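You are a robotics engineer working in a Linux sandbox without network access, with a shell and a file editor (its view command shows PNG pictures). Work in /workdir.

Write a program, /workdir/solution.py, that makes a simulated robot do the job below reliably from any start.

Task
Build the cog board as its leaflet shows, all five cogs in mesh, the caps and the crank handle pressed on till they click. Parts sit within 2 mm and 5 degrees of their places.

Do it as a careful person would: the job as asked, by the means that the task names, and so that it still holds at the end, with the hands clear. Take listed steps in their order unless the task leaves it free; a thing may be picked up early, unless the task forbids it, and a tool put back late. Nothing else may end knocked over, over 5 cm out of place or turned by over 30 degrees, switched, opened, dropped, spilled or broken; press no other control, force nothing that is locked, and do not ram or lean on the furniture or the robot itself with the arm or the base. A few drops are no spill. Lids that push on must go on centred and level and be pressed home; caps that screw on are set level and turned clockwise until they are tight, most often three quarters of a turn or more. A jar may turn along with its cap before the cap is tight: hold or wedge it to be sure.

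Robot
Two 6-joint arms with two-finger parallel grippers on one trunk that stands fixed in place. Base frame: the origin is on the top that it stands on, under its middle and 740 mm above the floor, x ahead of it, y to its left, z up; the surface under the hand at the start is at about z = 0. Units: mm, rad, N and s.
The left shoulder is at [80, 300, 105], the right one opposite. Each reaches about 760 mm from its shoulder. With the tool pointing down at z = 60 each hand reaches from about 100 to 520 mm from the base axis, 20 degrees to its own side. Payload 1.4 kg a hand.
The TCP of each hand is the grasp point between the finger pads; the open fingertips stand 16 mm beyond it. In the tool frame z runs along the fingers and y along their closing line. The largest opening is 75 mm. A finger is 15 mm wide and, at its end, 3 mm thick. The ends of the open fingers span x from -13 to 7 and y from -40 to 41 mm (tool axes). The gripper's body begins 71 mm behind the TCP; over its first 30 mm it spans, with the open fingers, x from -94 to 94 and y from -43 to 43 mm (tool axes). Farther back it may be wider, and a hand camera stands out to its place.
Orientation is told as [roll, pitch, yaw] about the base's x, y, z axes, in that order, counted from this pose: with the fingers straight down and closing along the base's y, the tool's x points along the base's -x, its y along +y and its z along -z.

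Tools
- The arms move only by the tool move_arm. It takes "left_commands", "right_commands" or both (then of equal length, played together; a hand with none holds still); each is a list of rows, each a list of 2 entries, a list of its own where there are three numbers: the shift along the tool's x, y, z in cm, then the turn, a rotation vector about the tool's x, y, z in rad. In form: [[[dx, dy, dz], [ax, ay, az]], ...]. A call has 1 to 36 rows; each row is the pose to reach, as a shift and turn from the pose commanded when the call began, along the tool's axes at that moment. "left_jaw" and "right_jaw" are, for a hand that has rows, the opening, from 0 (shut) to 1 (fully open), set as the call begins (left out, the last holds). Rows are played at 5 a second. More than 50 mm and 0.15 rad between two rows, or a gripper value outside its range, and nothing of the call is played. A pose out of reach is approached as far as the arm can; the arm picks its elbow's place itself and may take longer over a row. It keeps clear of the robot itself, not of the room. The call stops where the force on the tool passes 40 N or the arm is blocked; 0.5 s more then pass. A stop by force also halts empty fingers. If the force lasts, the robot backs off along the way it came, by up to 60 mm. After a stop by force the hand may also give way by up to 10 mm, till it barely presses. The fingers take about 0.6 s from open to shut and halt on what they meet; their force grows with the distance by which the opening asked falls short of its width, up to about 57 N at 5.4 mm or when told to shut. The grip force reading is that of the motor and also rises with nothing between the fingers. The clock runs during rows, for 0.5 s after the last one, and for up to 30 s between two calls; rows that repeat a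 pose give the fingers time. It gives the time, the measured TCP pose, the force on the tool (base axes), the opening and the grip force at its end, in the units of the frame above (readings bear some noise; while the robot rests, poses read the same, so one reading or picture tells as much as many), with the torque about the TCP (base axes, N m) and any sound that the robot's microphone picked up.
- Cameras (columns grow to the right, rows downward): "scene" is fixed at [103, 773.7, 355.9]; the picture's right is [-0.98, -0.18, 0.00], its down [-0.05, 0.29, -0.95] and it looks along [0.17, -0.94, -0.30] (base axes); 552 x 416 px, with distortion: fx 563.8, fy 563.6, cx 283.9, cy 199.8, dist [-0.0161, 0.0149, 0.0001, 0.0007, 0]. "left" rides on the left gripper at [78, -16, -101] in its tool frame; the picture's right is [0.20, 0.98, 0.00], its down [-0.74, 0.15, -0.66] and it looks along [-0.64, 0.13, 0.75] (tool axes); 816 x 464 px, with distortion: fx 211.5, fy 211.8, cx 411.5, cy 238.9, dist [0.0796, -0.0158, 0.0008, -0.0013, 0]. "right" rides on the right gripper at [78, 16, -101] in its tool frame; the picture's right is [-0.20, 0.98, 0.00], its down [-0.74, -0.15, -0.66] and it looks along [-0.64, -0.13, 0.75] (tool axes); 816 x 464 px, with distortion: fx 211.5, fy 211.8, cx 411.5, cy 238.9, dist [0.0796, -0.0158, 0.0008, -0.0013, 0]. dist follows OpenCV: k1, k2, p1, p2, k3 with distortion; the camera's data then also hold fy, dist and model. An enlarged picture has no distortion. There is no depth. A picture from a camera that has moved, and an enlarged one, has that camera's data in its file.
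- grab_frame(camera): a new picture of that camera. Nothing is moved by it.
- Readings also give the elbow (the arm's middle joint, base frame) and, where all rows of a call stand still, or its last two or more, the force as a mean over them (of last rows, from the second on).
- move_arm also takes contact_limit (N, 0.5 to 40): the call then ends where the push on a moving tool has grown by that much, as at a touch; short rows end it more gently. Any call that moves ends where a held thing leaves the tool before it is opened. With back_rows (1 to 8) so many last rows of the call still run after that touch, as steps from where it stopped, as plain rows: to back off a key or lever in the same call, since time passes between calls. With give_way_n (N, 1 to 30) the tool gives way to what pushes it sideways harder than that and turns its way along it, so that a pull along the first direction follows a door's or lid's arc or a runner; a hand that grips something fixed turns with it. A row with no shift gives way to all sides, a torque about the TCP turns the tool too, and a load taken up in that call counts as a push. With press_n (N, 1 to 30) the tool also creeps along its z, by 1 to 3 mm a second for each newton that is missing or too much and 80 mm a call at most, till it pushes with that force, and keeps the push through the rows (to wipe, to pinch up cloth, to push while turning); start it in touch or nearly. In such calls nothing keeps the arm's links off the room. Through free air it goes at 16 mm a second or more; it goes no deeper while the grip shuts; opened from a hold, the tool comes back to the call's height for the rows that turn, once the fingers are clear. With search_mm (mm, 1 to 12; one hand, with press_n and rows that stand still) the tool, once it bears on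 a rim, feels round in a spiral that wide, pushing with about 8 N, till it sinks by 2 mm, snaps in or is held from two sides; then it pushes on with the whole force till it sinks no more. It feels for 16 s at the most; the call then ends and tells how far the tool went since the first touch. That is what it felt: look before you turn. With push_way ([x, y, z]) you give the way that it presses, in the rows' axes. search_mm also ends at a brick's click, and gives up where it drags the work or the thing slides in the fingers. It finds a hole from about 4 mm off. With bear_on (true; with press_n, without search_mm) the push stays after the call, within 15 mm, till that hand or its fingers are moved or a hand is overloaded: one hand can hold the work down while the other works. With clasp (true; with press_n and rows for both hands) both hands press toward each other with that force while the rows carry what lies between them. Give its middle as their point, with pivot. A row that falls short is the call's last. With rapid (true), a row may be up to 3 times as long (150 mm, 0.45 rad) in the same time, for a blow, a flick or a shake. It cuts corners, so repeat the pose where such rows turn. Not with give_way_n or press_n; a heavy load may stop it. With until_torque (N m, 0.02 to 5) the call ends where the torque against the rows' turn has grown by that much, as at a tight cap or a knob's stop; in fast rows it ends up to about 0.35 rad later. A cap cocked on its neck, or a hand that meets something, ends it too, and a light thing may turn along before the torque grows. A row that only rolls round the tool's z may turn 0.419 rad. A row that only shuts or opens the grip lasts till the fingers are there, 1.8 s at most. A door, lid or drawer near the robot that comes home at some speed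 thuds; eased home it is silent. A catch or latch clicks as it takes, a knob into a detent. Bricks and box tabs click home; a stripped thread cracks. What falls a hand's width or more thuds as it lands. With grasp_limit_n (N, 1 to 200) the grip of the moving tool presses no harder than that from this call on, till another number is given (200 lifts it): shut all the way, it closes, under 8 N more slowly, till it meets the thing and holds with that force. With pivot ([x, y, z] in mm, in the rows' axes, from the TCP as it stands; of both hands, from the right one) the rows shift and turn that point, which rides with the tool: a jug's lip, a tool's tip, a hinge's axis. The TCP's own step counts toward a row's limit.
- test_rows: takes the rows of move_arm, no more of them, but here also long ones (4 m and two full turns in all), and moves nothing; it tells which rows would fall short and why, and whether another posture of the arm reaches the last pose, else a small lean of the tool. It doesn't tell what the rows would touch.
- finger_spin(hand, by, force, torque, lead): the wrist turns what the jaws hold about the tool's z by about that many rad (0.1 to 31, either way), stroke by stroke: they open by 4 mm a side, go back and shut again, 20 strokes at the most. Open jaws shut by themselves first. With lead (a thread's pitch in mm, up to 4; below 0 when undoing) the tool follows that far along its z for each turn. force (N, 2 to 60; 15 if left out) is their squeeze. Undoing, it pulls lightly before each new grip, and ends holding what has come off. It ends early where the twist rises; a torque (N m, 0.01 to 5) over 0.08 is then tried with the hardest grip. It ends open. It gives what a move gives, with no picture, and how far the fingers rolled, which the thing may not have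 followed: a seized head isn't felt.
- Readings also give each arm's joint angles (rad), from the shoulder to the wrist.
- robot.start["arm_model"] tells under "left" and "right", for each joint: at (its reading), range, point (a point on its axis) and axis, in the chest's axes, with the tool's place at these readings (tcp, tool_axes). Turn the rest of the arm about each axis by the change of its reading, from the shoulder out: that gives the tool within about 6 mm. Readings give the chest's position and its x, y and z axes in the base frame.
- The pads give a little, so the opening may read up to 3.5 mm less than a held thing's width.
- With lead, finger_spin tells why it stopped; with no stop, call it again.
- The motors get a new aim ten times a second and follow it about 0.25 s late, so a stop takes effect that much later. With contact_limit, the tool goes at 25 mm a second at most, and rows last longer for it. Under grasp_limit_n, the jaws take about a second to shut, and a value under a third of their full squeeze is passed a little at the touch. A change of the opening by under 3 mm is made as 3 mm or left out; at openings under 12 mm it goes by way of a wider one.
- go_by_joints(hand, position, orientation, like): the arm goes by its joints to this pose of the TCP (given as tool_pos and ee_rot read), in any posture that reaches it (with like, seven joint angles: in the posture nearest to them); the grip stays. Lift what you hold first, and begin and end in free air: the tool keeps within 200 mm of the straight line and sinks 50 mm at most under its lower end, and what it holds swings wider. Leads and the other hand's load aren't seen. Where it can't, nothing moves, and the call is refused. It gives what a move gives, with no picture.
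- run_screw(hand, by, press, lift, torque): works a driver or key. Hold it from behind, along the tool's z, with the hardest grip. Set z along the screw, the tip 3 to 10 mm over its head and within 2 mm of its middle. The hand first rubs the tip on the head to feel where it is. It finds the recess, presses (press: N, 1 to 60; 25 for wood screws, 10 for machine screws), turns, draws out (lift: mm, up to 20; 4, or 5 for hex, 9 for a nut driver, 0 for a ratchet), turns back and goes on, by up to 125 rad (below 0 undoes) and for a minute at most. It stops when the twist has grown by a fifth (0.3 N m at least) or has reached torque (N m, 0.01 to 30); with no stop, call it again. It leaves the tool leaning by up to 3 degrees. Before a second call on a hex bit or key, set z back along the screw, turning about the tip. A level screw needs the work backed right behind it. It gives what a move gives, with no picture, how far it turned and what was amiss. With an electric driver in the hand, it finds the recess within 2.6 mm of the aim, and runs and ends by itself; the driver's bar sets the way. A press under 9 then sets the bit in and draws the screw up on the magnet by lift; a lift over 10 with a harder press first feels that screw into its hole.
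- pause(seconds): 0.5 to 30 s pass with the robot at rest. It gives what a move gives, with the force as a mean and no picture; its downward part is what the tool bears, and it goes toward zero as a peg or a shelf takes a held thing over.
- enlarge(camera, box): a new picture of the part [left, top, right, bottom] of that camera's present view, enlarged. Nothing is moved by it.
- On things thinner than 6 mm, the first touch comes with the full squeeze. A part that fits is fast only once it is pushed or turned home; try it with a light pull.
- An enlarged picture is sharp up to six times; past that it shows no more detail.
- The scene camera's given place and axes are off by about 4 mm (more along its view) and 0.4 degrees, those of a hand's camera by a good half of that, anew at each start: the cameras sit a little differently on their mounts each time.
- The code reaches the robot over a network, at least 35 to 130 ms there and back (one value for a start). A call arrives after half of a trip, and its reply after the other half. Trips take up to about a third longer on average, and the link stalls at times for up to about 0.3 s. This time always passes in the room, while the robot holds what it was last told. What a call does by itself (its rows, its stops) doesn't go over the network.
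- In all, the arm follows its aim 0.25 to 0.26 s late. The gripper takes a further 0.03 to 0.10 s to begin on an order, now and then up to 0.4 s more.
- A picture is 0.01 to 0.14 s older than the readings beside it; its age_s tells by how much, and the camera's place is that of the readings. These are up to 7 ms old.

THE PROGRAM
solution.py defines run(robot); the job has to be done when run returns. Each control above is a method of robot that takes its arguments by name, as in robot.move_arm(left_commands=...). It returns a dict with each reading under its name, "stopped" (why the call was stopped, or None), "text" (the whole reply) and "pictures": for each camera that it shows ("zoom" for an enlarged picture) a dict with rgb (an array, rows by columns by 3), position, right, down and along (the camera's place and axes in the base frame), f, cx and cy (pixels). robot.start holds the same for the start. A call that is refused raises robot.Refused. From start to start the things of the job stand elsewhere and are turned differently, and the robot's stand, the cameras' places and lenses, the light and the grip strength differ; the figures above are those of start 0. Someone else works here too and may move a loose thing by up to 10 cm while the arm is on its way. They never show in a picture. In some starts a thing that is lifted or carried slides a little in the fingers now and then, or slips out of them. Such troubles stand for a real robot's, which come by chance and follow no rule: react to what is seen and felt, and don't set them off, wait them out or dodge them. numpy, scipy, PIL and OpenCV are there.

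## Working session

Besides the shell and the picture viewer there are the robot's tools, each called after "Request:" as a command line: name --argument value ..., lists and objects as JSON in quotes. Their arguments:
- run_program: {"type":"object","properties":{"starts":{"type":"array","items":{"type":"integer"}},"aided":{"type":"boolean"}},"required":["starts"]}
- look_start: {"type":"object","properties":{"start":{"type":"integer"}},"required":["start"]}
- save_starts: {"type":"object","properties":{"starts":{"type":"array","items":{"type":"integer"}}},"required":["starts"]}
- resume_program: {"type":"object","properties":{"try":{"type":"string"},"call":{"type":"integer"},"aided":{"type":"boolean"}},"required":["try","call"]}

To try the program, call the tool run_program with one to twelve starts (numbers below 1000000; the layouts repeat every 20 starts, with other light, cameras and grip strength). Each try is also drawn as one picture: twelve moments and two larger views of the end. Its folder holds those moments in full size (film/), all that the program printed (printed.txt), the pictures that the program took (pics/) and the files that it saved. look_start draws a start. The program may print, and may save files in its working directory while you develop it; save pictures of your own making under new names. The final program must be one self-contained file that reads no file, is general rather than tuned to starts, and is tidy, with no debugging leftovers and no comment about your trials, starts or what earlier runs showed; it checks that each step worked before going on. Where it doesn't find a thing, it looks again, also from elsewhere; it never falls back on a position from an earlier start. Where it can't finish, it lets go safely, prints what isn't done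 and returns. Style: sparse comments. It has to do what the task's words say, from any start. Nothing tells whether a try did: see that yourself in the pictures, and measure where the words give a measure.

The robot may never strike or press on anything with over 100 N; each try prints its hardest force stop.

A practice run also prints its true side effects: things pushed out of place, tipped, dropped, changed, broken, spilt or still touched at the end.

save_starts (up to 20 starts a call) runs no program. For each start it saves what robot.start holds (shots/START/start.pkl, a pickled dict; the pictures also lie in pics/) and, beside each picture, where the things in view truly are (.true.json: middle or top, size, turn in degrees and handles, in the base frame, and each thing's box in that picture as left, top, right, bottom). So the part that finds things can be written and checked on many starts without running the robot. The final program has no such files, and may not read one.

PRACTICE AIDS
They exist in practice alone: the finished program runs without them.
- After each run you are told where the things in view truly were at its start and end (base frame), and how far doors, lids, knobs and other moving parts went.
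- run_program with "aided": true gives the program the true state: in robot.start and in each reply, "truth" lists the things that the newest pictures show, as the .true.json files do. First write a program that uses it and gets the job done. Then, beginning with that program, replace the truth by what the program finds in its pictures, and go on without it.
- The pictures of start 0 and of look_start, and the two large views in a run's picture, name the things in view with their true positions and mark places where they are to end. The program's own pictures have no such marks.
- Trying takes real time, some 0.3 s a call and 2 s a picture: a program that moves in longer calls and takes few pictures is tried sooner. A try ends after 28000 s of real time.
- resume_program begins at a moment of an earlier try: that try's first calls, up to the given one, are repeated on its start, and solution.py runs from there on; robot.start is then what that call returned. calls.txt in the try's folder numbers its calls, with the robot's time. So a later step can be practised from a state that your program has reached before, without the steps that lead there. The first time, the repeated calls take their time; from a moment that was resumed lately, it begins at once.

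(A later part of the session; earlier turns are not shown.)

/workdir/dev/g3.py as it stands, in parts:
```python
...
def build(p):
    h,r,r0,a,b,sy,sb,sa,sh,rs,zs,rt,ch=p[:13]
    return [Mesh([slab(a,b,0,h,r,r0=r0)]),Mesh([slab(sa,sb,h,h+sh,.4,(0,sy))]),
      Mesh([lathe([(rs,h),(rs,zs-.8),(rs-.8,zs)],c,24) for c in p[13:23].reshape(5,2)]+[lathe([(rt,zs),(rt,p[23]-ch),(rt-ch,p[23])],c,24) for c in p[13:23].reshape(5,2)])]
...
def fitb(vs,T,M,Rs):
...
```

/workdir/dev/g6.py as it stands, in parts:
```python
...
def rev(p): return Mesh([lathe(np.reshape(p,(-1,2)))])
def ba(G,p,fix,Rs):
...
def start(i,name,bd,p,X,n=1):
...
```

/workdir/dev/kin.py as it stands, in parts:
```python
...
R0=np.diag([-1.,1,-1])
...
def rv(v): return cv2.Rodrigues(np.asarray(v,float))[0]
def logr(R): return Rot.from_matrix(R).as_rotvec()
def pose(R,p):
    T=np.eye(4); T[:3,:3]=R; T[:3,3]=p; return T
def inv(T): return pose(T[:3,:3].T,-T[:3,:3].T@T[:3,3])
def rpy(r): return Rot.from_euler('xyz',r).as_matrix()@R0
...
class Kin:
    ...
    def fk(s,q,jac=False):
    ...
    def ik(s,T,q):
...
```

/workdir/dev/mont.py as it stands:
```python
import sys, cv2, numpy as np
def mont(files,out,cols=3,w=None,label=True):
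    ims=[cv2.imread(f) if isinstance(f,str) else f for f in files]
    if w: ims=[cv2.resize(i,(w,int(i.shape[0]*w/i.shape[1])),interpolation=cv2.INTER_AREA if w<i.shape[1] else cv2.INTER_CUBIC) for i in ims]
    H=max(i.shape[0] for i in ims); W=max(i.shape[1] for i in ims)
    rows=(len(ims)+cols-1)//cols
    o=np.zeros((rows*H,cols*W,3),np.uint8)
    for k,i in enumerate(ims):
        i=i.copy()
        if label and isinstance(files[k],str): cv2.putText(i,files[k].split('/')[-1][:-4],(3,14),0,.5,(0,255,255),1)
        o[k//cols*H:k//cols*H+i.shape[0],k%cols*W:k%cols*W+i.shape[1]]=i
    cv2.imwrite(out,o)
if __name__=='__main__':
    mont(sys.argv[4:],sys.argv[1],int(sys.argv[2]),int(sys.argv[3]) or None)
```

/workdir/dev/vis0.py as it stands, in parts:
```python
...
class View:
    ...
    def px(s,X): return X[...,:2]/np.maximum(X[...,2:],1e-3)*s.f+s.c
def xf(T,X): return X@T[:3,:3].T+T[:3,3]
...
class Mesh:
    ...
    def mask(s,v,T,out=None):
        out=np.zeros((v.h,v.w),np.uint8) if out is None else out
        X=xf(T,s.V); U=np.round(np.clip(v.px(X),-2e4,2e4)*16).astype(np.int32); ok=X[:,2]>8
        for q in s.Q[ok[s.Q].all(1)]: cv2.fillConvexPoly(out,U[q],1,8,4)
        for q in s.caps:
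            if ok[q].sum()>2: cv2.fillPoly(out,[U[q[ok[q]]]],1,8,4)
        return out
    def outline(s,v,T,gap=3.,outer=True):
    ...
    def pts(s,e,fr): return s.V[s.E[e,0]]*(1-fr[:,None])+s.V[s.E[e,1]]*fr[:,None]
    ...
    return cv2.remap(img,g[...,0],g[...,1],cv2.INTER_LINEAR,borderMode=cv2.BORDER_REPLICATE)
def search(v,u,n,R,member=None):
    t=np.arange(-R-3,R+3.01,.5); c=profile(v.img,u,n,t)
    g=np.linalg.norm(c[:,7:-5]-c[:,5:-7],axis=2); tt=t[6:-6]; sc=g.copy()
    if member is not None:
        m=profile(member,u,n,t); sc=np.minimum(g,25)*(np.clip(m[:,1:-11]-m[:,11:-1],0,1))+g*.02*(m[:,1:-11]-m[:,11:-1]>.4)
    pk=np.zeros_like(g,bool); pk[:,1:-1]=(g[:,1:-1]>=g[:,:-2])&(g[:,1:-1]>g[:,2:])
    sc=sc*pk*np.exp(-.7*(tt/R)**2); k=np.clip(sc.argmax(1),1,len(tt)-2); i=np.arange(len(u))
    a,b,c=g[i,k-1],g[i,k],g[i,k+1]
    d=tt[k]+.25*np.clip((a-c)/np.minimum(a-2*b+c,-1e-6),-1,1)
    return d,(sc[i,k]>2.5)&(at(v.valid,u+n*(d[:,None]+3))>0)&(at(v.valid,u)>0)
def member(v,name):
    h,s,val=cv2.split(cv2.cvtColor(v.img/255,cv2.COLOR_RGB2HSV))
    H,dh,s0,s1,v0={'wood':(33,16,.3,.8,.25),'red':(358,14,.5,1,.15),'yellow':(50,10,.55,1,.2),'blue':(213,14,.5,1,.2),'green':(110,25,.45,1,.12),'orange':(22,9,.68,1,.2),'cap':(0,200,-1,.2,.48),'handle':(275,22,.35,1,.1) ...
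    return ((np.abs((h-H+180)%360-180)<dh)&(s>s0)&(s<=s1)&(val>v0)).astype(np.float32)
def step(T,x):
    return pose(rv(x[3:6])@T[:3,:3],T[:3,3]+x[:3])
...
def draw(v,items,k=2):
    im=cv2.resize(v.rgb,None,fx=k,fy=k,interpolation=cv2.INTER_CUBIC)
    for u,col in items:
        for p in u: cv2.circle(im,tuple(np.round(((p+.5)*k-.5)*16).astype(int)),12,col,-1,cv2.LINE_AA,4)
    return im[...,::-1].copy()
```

View /workdir/dev/m.png

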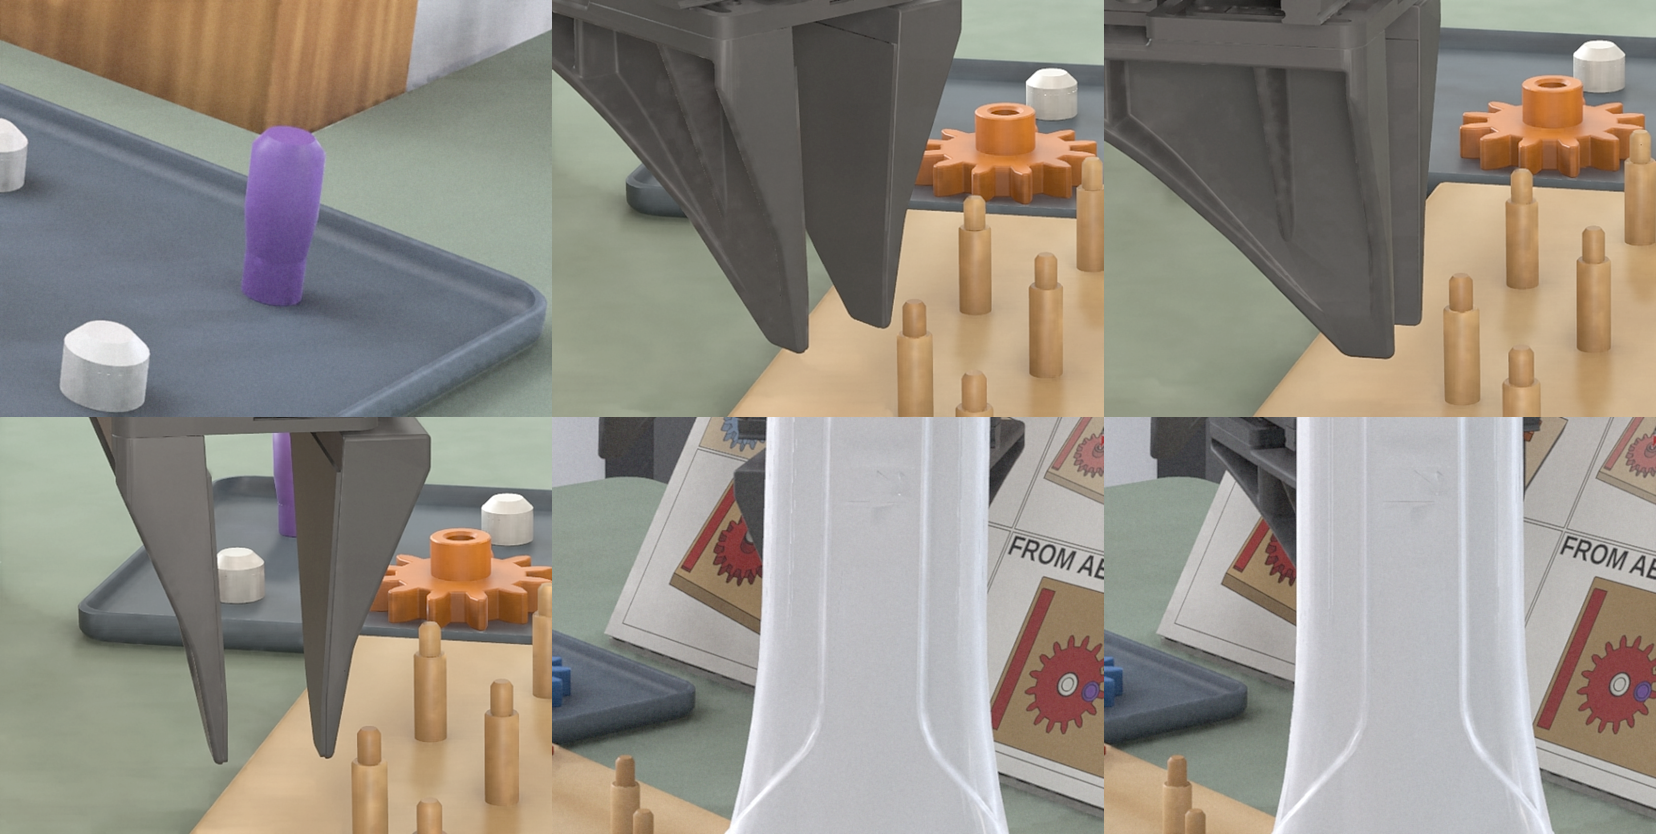

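View /workdir/dev/m2.png

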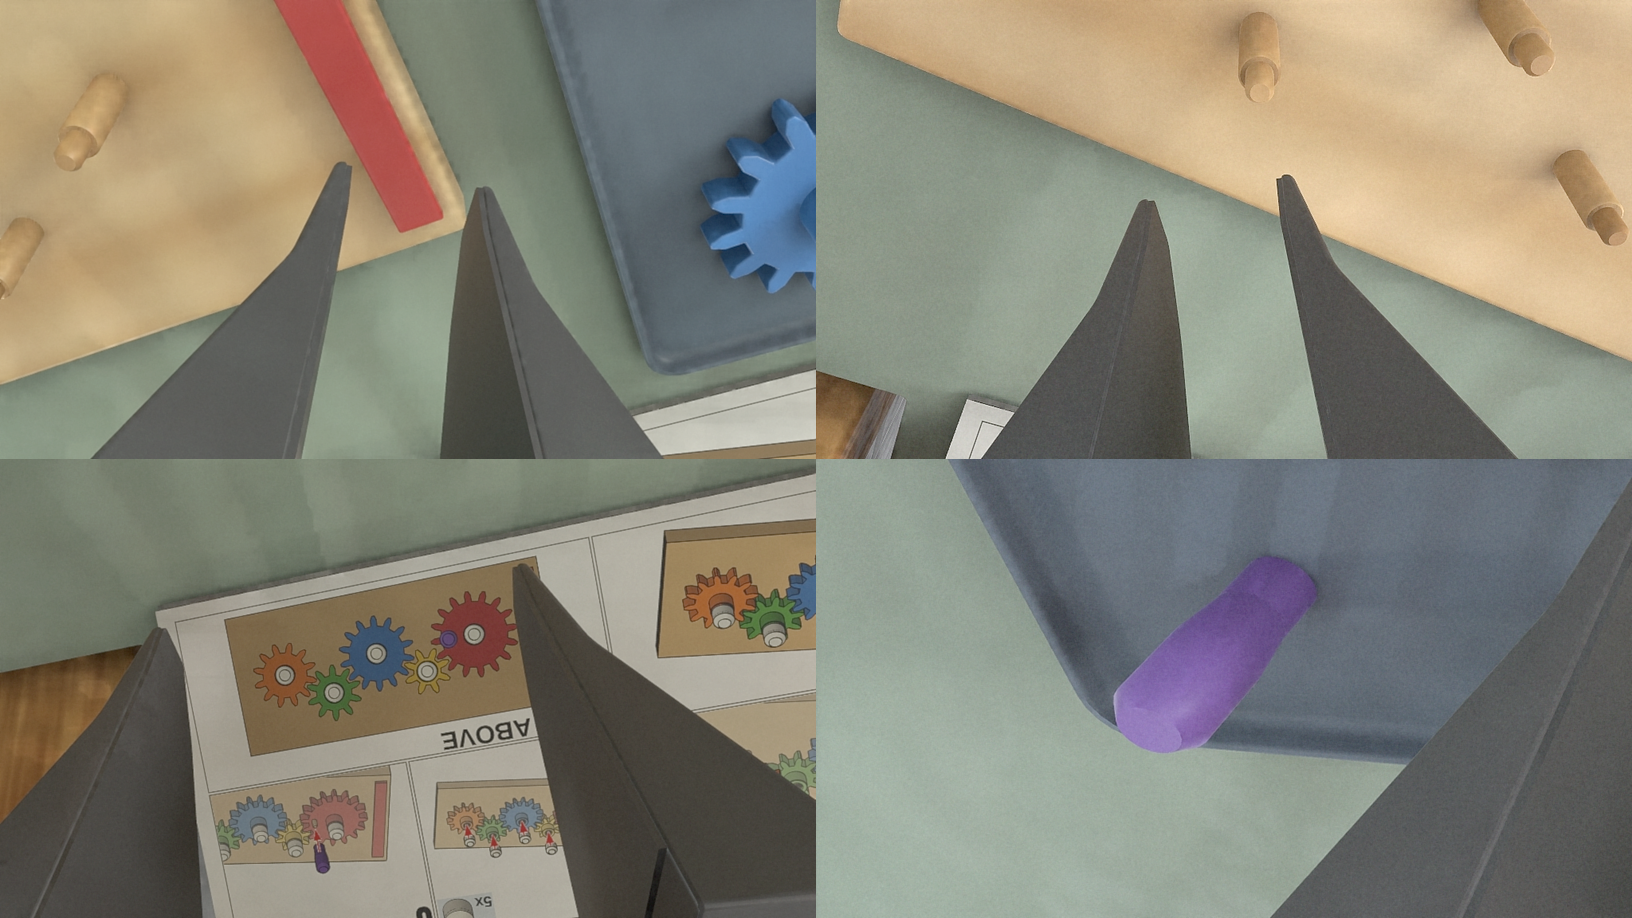

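```bash
cd /workdir/dev; cat > g7.py <<'E'
from g3 import *
a=pickle.load(open('../runs/007_start0/log.pkl','rb')); b=pickle.load(open('../runs/007_start18/log.pkl','rb')); c=pickle.load(open('log5.pkl','rb'))
def fing(p,w):
    zt,zk,xf0,xb0,t0,xf1,xb1,t1,xf2,xb2,t2,i0,i1,i2=p; L=[]
    for sg in (1,-1):
        R=[]
        for z,f,bk,t,i in ((-45,xf2,xb2,t2,i2),(zk,xf1,xb1,t1,i1),(zt,xf0,xb0,t0,i0)):
            P=np.array([(f,i,z),(f,i+t,z),(bk,i+min(t,4),z),(bk,i,z)]); P[:,1]=sg*(P[:,1]+w/2); R.append(P[::sg])
        L.append(np.array(R))
    return Mesh(L)
def dark(v):
    h,s,val=cv2.split(cv2.cvtColor(v.img/255,cv2.COLOR_RGB2HSV)); return ((val<.36)&(s<.24)).astype(np.float32)
def mount(l): return inv(View(l['pic']).T)@l['T']
G=[]
def grp(ls):
    T=mount(ls[0]); G.append([[(View(z),l['w']) for l in ls for z in l['zoom'][:1]]+[(View(l['pic']),l['w']) for l in ls[:1]],T,T.copy()])
grp([l for l in a if l['side']=='left']+[c[6],c[9]]); grp([l for l in b if l['side']=='right'][:6]); grp([c[k] for k in (19,20,21,11,12,13,14)])
for s in (6,13):
    log=pickle.load(open(f'log6_{s}.pkl','rb'))
    for sd in ('left','right'): grp([l for l in log if l['side']==sd and l['zoom']][:5])
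for s in range(20):
    st=pickle.load(open(f'../shots/{s}/start.pkl','rb'))
    for sd in ('left','right'): grp([dict(pic=st['pictures'][sd],T=pose(rpy(st[sd+'_ee_rot']),st[sd+'_tool_pos']),w=75,zoom=[])])
p=np.array([16,-2,5,-6,3,6,-25,6,7,-60,22,0,0,0.])
for R,free in ((20,0),(15,0),(12,1),(10,1),(8,1),(6,1),(4,1),(3,1),(2,1),(2,1)):
    DD=[]
    for vs,T,T0 in G:
        D=[]
        for v,w in vs:
            m=fing(p,w); e,fr,u,n=m.outline(v,T); d,ok=search(v,u,n,R*(1 if v.f>300 else .5),dark(v)); ok&=m.pts(e,fr)[:,2]>-35; D.append((v,w,e[ok],fr[ok],(u+n*d[:,None])[ok],n[ok]))
        DD.append(D)
    ws={w for vs,_,_ in G for v,w in vs}
    res=lambda M,D,T:np.concatenate([((v.px(xf(T,M[w].pts(e,fr)))-u)*n).sum(1) for v,w,e,fr,u,n in D])
    for it in range(3):
        M={w:fing(p,w) for w in ws}; Ms=[{w:fing(p+1e-3*x,w) for w in ws} for x in np.eye(len(p))]
        Hp=np.eye(len(p))*(.1 if free else 1e9); gp=np.zeros(len(p)); keep=[]; rr=[]
        for D,(vs,T,T0) in zip(DD,G):
            r=res(M,D,T); A=np.array([(res(M,D,step(T,1e-4*x))-r)/1e-4 for x in np.eye(6)]).T; Bm=np.array([(res(m,D,T)-r)/1e-3 for m in Ms]).T
            w=1/(1+(r/(R/3))**2); Pr=np.diag([1/1.5**2]*3+[1/.003**2]*3)*4; x0=np.r_[T[:3,3]-T0[:3,3],logr(T[:3,:3]@T0[:3,:3].T)]
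            Hi=np.linalg.inv(A.T@(A*w[:,None])+Pr); C=A.T@(Bm*w[:,None]); g=A.T@(w*r)+Pr@x0
            Hp+=Bm.T@(Bm*w[:,None])-C.T@Hi@C; gp+=Bm.T@(w*r)-C.T@Hi@g; keep.append((Hi,C,g)); rr.append(r)
        dp=-np.linalg.solve(Hp,gp); p=p+dp
        for g_,(Hi,C,g) in zip(G,keep): g_[1]=step(g_[1],-Hi@(g+C@dp))
print(p,[np.median(np.abs(r)).round(2).item() for r in rr[:7]])
X=np.array([np.r_[T0[:3,:3].T@(T[:3,3]-T0[:3,3]),np.degrees(logr(T[:3,:3]@T0[:3,:3].T))] for vs,T,T0 in G]); print(X[:7]); print(X[7:].mean(0),X[7:].std(0),np.abs(X[7:]).max(0))
ims=[draw(v,[(fing(p,w).outline(v,T)[2],(0,255,255))],1) for vs,T,_ in G[:2] for v,w in vs[2:3]]
B=pose(np.eye(3),[290,-130,0]); Mb=build(pickle.load(open('g5.pkl','rb'))[0])
sv=[View(l['pic']) for l in a if l['side']=='scene'][1:]; Ts=fitb(sv[:1],inv(sv[0].T)@B,Mb,[10,6,4,3,2,1])[0]
for k in (10,12):
    l=a[k]; v=View(l['pic']); Tb=fitb([v,View(l['zoom'][0])],inv(v.T)@B,Mb,[20,12,8,5,3,2,1.5,1])[0]; s=View(a[k+1]['pic']); T=Ts@inv(Tb)@G[0][1]
    ims.append(draw(s,[(fing(p,l['w']).outline(s,T)[2],(0,255,255))],1))
mont(ims,'m.png',2)
import g6lib
from g6lib import rev,ba
hb=lambda p:rev([(p[0],0),(p[0],p[1]),(p[2],p[3]),(p[4],p[5]),(p[4],p[6]),(p[7],46)])
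p=np.array([7.5,11,8.5,22,9,32,41,6]); g6lib.log=b+[c[17]]; GG=[]
for l,X in ((b[0],[383,-338,4]),(b[-1],[383,-338,4]),(b[-2],[383,-338,4]),(c[17],[428,-475,4])):
    v=View(l['zoom'][0] if 'zoom' in l else l['pic']); T=inv(v.T)@pose(np.eye(3),X); cen=np.argwhere(member(v,'handle')).mean(0)[::-1]
    for _ in range(2): T[:2,3]+=(cen-np.argwhere(hb(p).mask(v,T)).mean(0)[::-1])*T[2,3]/v.f
    GG.append([[v],T,'handle',hb])
ba(GG,p,[4],[(12,0),(8,0),(5,0),(4,0),(3,1),(3,1),(2,1),(2,1),(1.5,1),(1.5,1),(1,1)])
E
sed -n '1,/^def start/p' g6.py | head -n -1 > g6lib.py; time python3 g7.py
```

```text
Traceback (most recent call last):
  File "/workdir/dev/g7.py", line 30, in <module>
    m=fing(p,w); e,fr,u,n=m.outline(v,T); d,ok=search(v,u,n,R*(1 if v.f>300 else .5),dark(v)); ok&=m.pts(e,fr)[:,2]>-35; D.append((v,w,e[ok],fr[ok],(u+n*d[:,None])[ok],n[ok]))
                                               ~~~~~~^^^^^^^^^^^^^^^^^^^^^^^^^^^^^^^^^^^^^^^^
  File "/workdir/dev/vis0.py", line 60, in search
    t=np.arange(-R-3,R+3.01,.5); c=profile(v.img,u,n,t)
                                   ~~~~~~~^^^^^^^^^^^^^
  File "/workdir/dev/vis0.py", line 58, in profile
    return cv2.remap(img,g[...,0],g[...,1],cv2.INTER_LINEAR,borderMode=cv2.BORDER_REPLICATE)
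           ~~~~~~~~~^^^^^^^^^^^^^^^^^^^^^^^^^^^^^^^^^^^^^^^^^^^^^^^^^^^^^^^^^^^^^^^^^^^^^^^^
cv2.error: OpenCV(4.12.0) /io/opencv/modules/imgproc/src/imgwarp.cpp:1703: error: (-215:Assertion failed) !_map1.empty() in function 'remap'


real	0m2.277s
user	0m2.157s
sys	0m0.683s
```

View /workdir/dev/m.png

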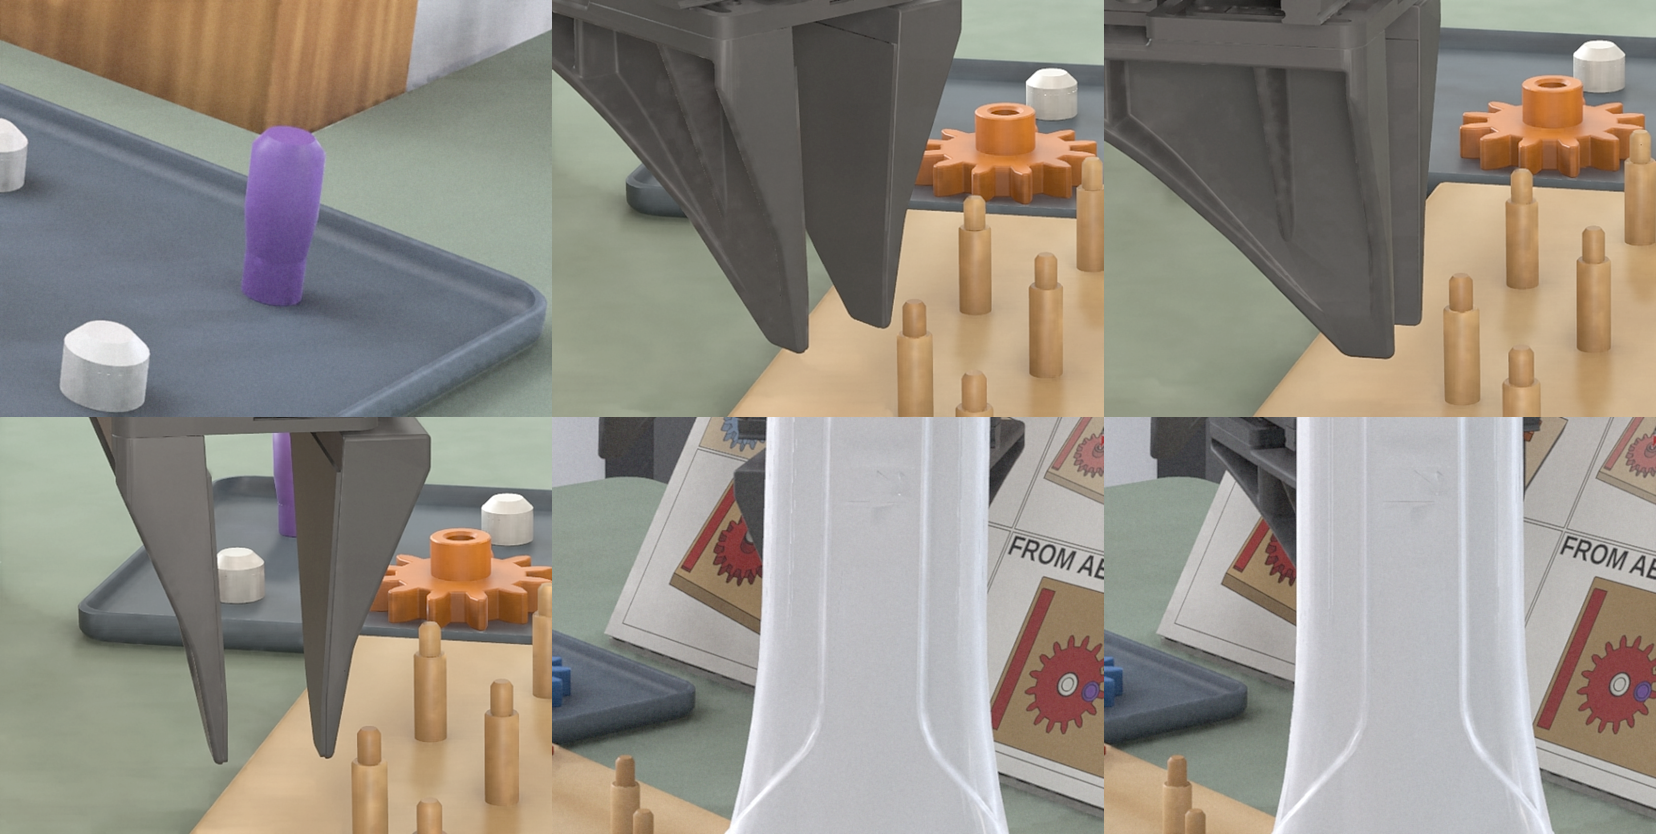

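```bash
cd /workdir/dev; sed -i "s/^def search(v,u,n,R,member=None):/def search(v,u,n,R,member=None):\n    if not len(u): return np.zeros(0),np.zeros(0,bool)/" vis0.py; time python3 g7.py
```

```text
[ 14.85 -11.75   6.36  -5.15   3.08   6.37 -29.24   6.93   6.57 -58.38  18.41  -0.17   0.73   2.96] [0.26, 0.23, 0.18, 0.22, 0.15, 0.17, 0.2]
[[ 0.29  0.19  1.11  0.17 -0.14 -0.43]
 [-1.4  -0.65 -0.61 -0.02  0.11 -0.1 ]
 [-0.22  0.36 -0.24 -0.02 -0.14  0.02]
 [ 0.48 -1.41 -0.73 -0.06  0.04  0.11]
 [-2.19 -1.57  2.31  0.16  0.06  0.18]
 [ 2.56 -2.21 -0.08  0.02  0.03 -0.07]
 [ 3.34 -2.1  -3.12 -0.   -0.05 -0.01]]
[-0.07 -0.48  0.03 -0.   -0.    0.  ] [1.87 1.57 1.49 0.01 0.01 0.04] [4.62 4.1  3.55 0.02 0.03 0.09]
[ 7.56 12.84  9.05 24.39  9.   33.72 41.18  6.2 ] [np.float64(0.24), np.float64(0.16), np.float64(0.12), np.float64(0.15)]
   handle [ 384.11 -337.02    3.16] [ 1.56 -3.11  1.13]
   handle [ 375.27 -334.43    1.57] [-0.05 -2.1   2.75]
   handle [ 378.17 -334.9     0.72] [ 0.52 -1.5  -0.  ]
   handle [ 422.63 -469.89    6.35] [0.42 2.76 0.22]
real	0m8.013s
user	0m8.267s
sys	0m0.714s
```

View /workdir/dev/m.png

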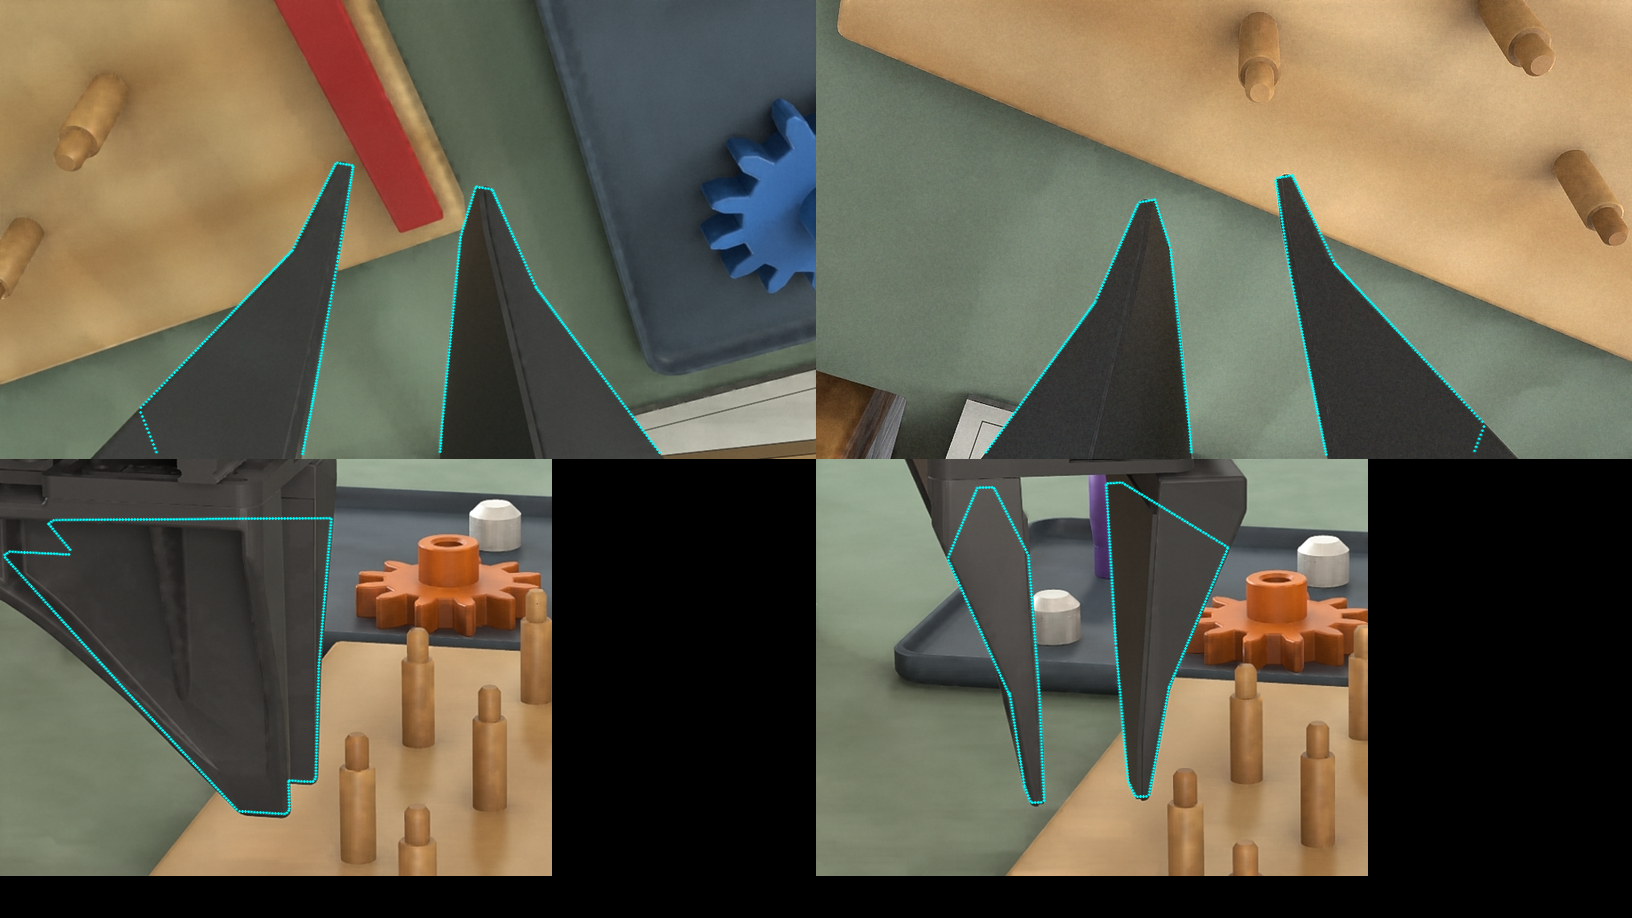

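```bash
cd /workdir/dev
cat > g8.py <<'E'
from vis0 import *
np.set_printoptions(precision=2,suppress=True,linewidth=200)
for s in (6,13):
  log=pickle.load(open(f'log6_{s}.pkl','rb')); st=pickle.load(open(f'../shots/{s}/start.pkl','rb'))
  for side in ('left','right'):
    k=Kin(st,side); A=[];B=[]
    for l in log:
        if l['side']!=side: continue
        q=k.ik(l['T'],l['q']); qc=k.ik(l['cmd'],q); Jm=k.fk(q,True)[1]
        A.append(qc-q); B.append(Jm[:3].T@l['F']/1000+Jm[3:].T@l['M'])
    A=np.array(A);B=np.array(B)
    print(s,side,'K',np.array([np.polyfit(A[:,j],B[:,j],1)[0] for j in range(6)]),'corr',np.array([np.corrcoef(A[:,j],B[:,j])[0,1] for j in range(6)]),'lo',np.percentile(A,15,0)*1e3,'hi',np.percentile(A,85,0)*1e3)
ims=[]
for s in (4,12,9,1):
    st=pickle.load(open(f'../shots/{s}/start.pkl','rb')); v=View(st['pictures']['scene']); b=[t for t in json.load(open(f'../shots/{s}/pics/000_scene.true.json'))['things'] if t['name']=='cog board'][0]['centre']
    yy,xx=np.meshgrid(np.arange(-80,-480,-1.),np.arange(400,0,-1.)); u=v.px(xf(inv(v.T),np.stack([xx+b[0],yy+b[1],0*xx],-1))).astype(np.float32)
    im=cv2.remap(v.rgb,u[...,0],u[...,1],1)
    for x in range(0,400,50): im[x]=255
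    for y in range(20,400,50): im[:,y]=255
    ims.append(im[...,::-1])
cv2.imwrite('m.png',np.hstack(ims))
E
python3 g8.py
```

```text
6 left K [-16.51  13.96 -52.1   19.33  -2.17  -2.46] corr [-0.36  0.65 -0.8   0.33 -0.25 -0.45] lo [ -5.03 -21.21 -15.12 -12.95 -11.92 -18.14] hi [ 6.08 15.81 11.68 14.73 11.14 17.7 ]
6 right K [-13.14  12.42 -55.06  29.54  -3.72  -2.67] corr [-0.37  0.66 -0.9   0.59 -0.36 -0.49] lo [ -4.78 -19.9  -17.42 -15.6  -11.03 -15.6 ] hi [ 6.36 20.51 15.11 14.63 11.7  16.97]
13 left K [-17.6   14.08 -48.09  28.    -0.15  -2.77] corr [-0.38  0.68 -0.82  0.44 -0.02 -0.47] lo [ -4.09 -24.73 -16.61 -10.29 -12.96 -16.78] hi [ 5.39 17.68 11.36 11.99 13.21 16.5 ]
13 right K [ -5.86   9.81 -46.89  34.66  -2.35  -1.72] corr [-0.15  0.57 -0.85  0.56 -0.29 -0.34] lo [ -3.62 -22.14 -17.84 -12.15 -12.29 -14.99] hi [ 7.34 18.43 16.35 11.27 14.14 17.  ]
```

View /workdir/dev/m.png

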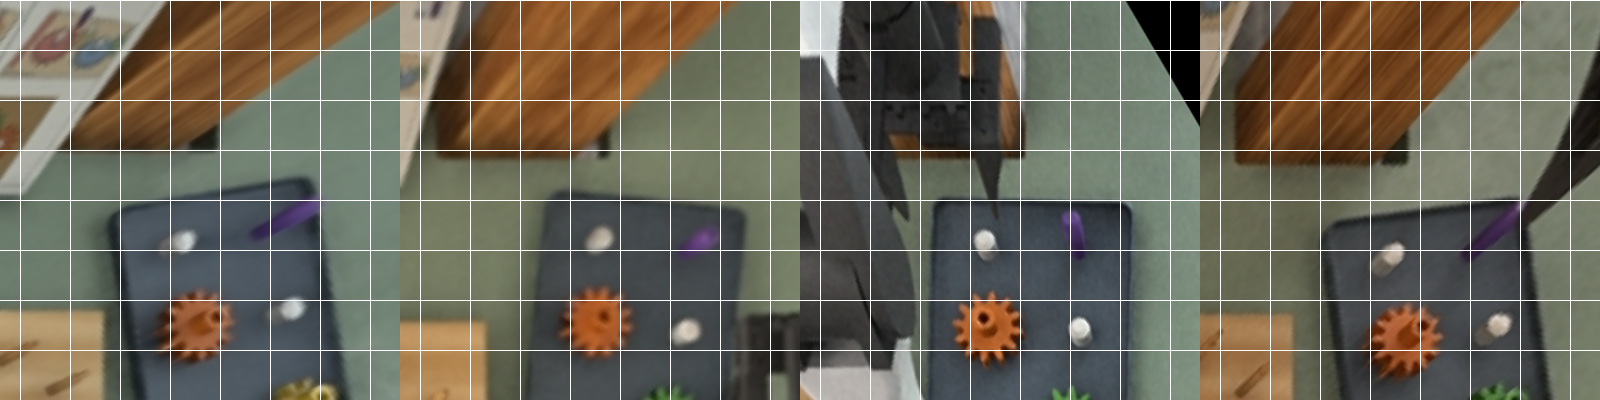

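```bash
cd /workdir/dev; cat > g9.py <<'E'
from vis0 import *
from scipy.optimize import least_squares
np.set_printoptions(precision=3,suppress=True,linewidth=200)
D=[]
for s in (6,13):
  for l in pickle.load(open(f'log6_{s}.pkl','rb')):
    if l['side']!='scene': D.append((1 if l['side']=='left' else -1,l['q'],l['T'],inv(l['T'])@View(l['pic']).T))
def fk(p,sg,q):
    a=[-sg*q[0],q[1],q[2],q[3],sg*(q[4]-np.pi/2),sg*q[5]]
    T=pose(rv([0,0,a[0]]),[60,300*sg,105])@pose(rv([0,a[1],0]),[p[0],0,0])@pose(rv([0,a[2],0]),[0,0,p[1]])@pose(rv([0,a[3]-np.pi,0]),[p[2],0,p[3]])@pose(rv([a[4],0,0]),[p[4],0,p[5]])@pose(rv([0,0,a[5]]),[0,0,0])@pose(R0,[p[6],0,p[7]])
    return T
def res(p): return np.concatenate([np.r_[fk(p,sg,q)[:3,3]-T[:3,3],200*logr(fk(p,sg,q)[:3,:3]@T[:3,:3].T)] for sg,q,T,_ in D])
r=least_squares(res,[20,264,-60,245,0,-74,-44,-166]); print(r.x,r.fun.reshape(-1,6).std(0),r.fun.reshape(-1,6).mean(0))
for sg in (1,-1): print(np.mean([m for s,_,_,m in D if s==sg],0))
for s in range(20):
    st=pickle.load(open(f'../shots/{s}/start.pkl','rb')); out=''
    for sd in ('left','right'):
        v=View(st['pictures'][sd]); im=v.img; hsv=cv2.cvtColor(im/255,cv2.COLOR_RGB2HSV)
        g=np.median(im[370:450,350:460].reshape(-1,3),0); top=hsv[20:200,60:760].reshape(-1,3); t=np.median(im[20:200,60:760].reshape(-1,3)[(top[:,0]>60)&(top[:,0]<170)&(top[:,1]<.4)],0)
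        out+=f' | grip {g[1]:.0f} {g[0]/g[1]:.2f} {g[2]/g[1]:.2f} table {t[1]:.0f} {t[0]/t[1]:.2f} {t[2]/t[1]:.2f}'
    print(s,out)
E
python3 g9.py
```

```text
[  19.472  264.005  -59.892  245.352    0.257  -73.701  -44.055 -166.392] [0.21  0.232 0.259 0.194 0.209 0.195] [ 0.025  0.012 -0.     0.03  -0.02   0.003]
[[  0.203  -0.739  -0.642  77.88 ]
 [  0.979   0.153   0.133 -17.527]
 [ -0.     -0.656   0.755 -99.47 ]
 [  0.      0.      0.      1.   ]]
[[ -0.203  -0.739  -0.642  77.797]
 [  0.979  -0.153  -0.133  16.057]
 [ -0.     -0.656   0.755 -99.782]
 [  0.      0.      0.      1.   ]]
0  | grip 60 0.99 0.96 table 144 0.90 0.85 | grip 41 1.00 0.96 table 117 0.91 0.82
1  | grip 54 1.05 0.94 table 122 0.94 0.81 | grip 47 1.05 0.95 table 130 0.95 0.82
2  | grip 47 1.02 0.96 table 130 0.91 0.83 | grip 49 1.03 0.95 table 106 0.93 0.83
3  | grip 66 0.96 1.08 table 144 0.87 0.92 | grip 51 0.95 1.06 table 144 0.86 0.92
4  | grip 52 1.00 1.00 table 125 0.90 0.87 | grip 40 0.98 0.98 table 104 0.88 0.84
5  | grip 38 1.00 1.09 table 109 0.89 0.93 | grip 48 0.96 1.02 table 140 0.88 0.89
6  | grip 61 1.10 0.94 table 150 0.99 0.83 | grip 49 1.06 0.94 table 131 0.96 0.82
7  | grip 71 0.96 1.06 table 158 0.89 0.93 | grip 58 0.96 1.04 table 146 0.88 0.89
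8  | grip 58 0.99 1.04 table 135 0.88 0.88 | grip 57 0.97 1.00 table 152 0.89 0.88
9  | grip 46 1.08 0.96 table 126 0.96 0.84 | grip 49 1.00 1.00 table 143 0.92 0.86
10  | grip 50 1.06 0.92 table 116 0.94 0.79 | grip 47 1.06 0.90 table 127 0.95 0.78
11  | grip 57 1.16 1.02 table 124 1.00 0.87 | grip 64 0.98 1.08 table 158 0.91 0.92
12  | grip 60 1.02 0.94 table 140 0.93 0.82 | grip 52 1.01 0.91 table 122 0.91 0.80
13  | grip 47 1.04 1.00 table 118 0.93 0.87 | grip 44 0.96 1.04 table 119 0.88 0.91
14  | grip 60 1.03 0.94 table 165 0.92 0.83 | grip 52 1.01 0.94 table 136 0.93 0.80
15  | grip 54 1.04 1.01 table 130 0.94 0.87 | grip 49 1.02 0.97 table 135 0.94 0.85
16  | grip 48 1.01 0.98 table 134 0.91 0.85 | grip 46 0.98 1.00 table 133 0.89 0.86
17  | grip 65 0.99 1.02 table 154 0.89 0.89 | grip 46 0.94 1.03 table 166 0.87 0.94
18  | grip 56 1.04 1.01 table 145 0.93 0.86 | grip 56 0.97 1.03 table 146 0.89 0.88
19  | grip 65 1.02 1.01 table 161 0.92 0.88 | grip 50 1.02 1.01 table 139 0.90 0.90
```

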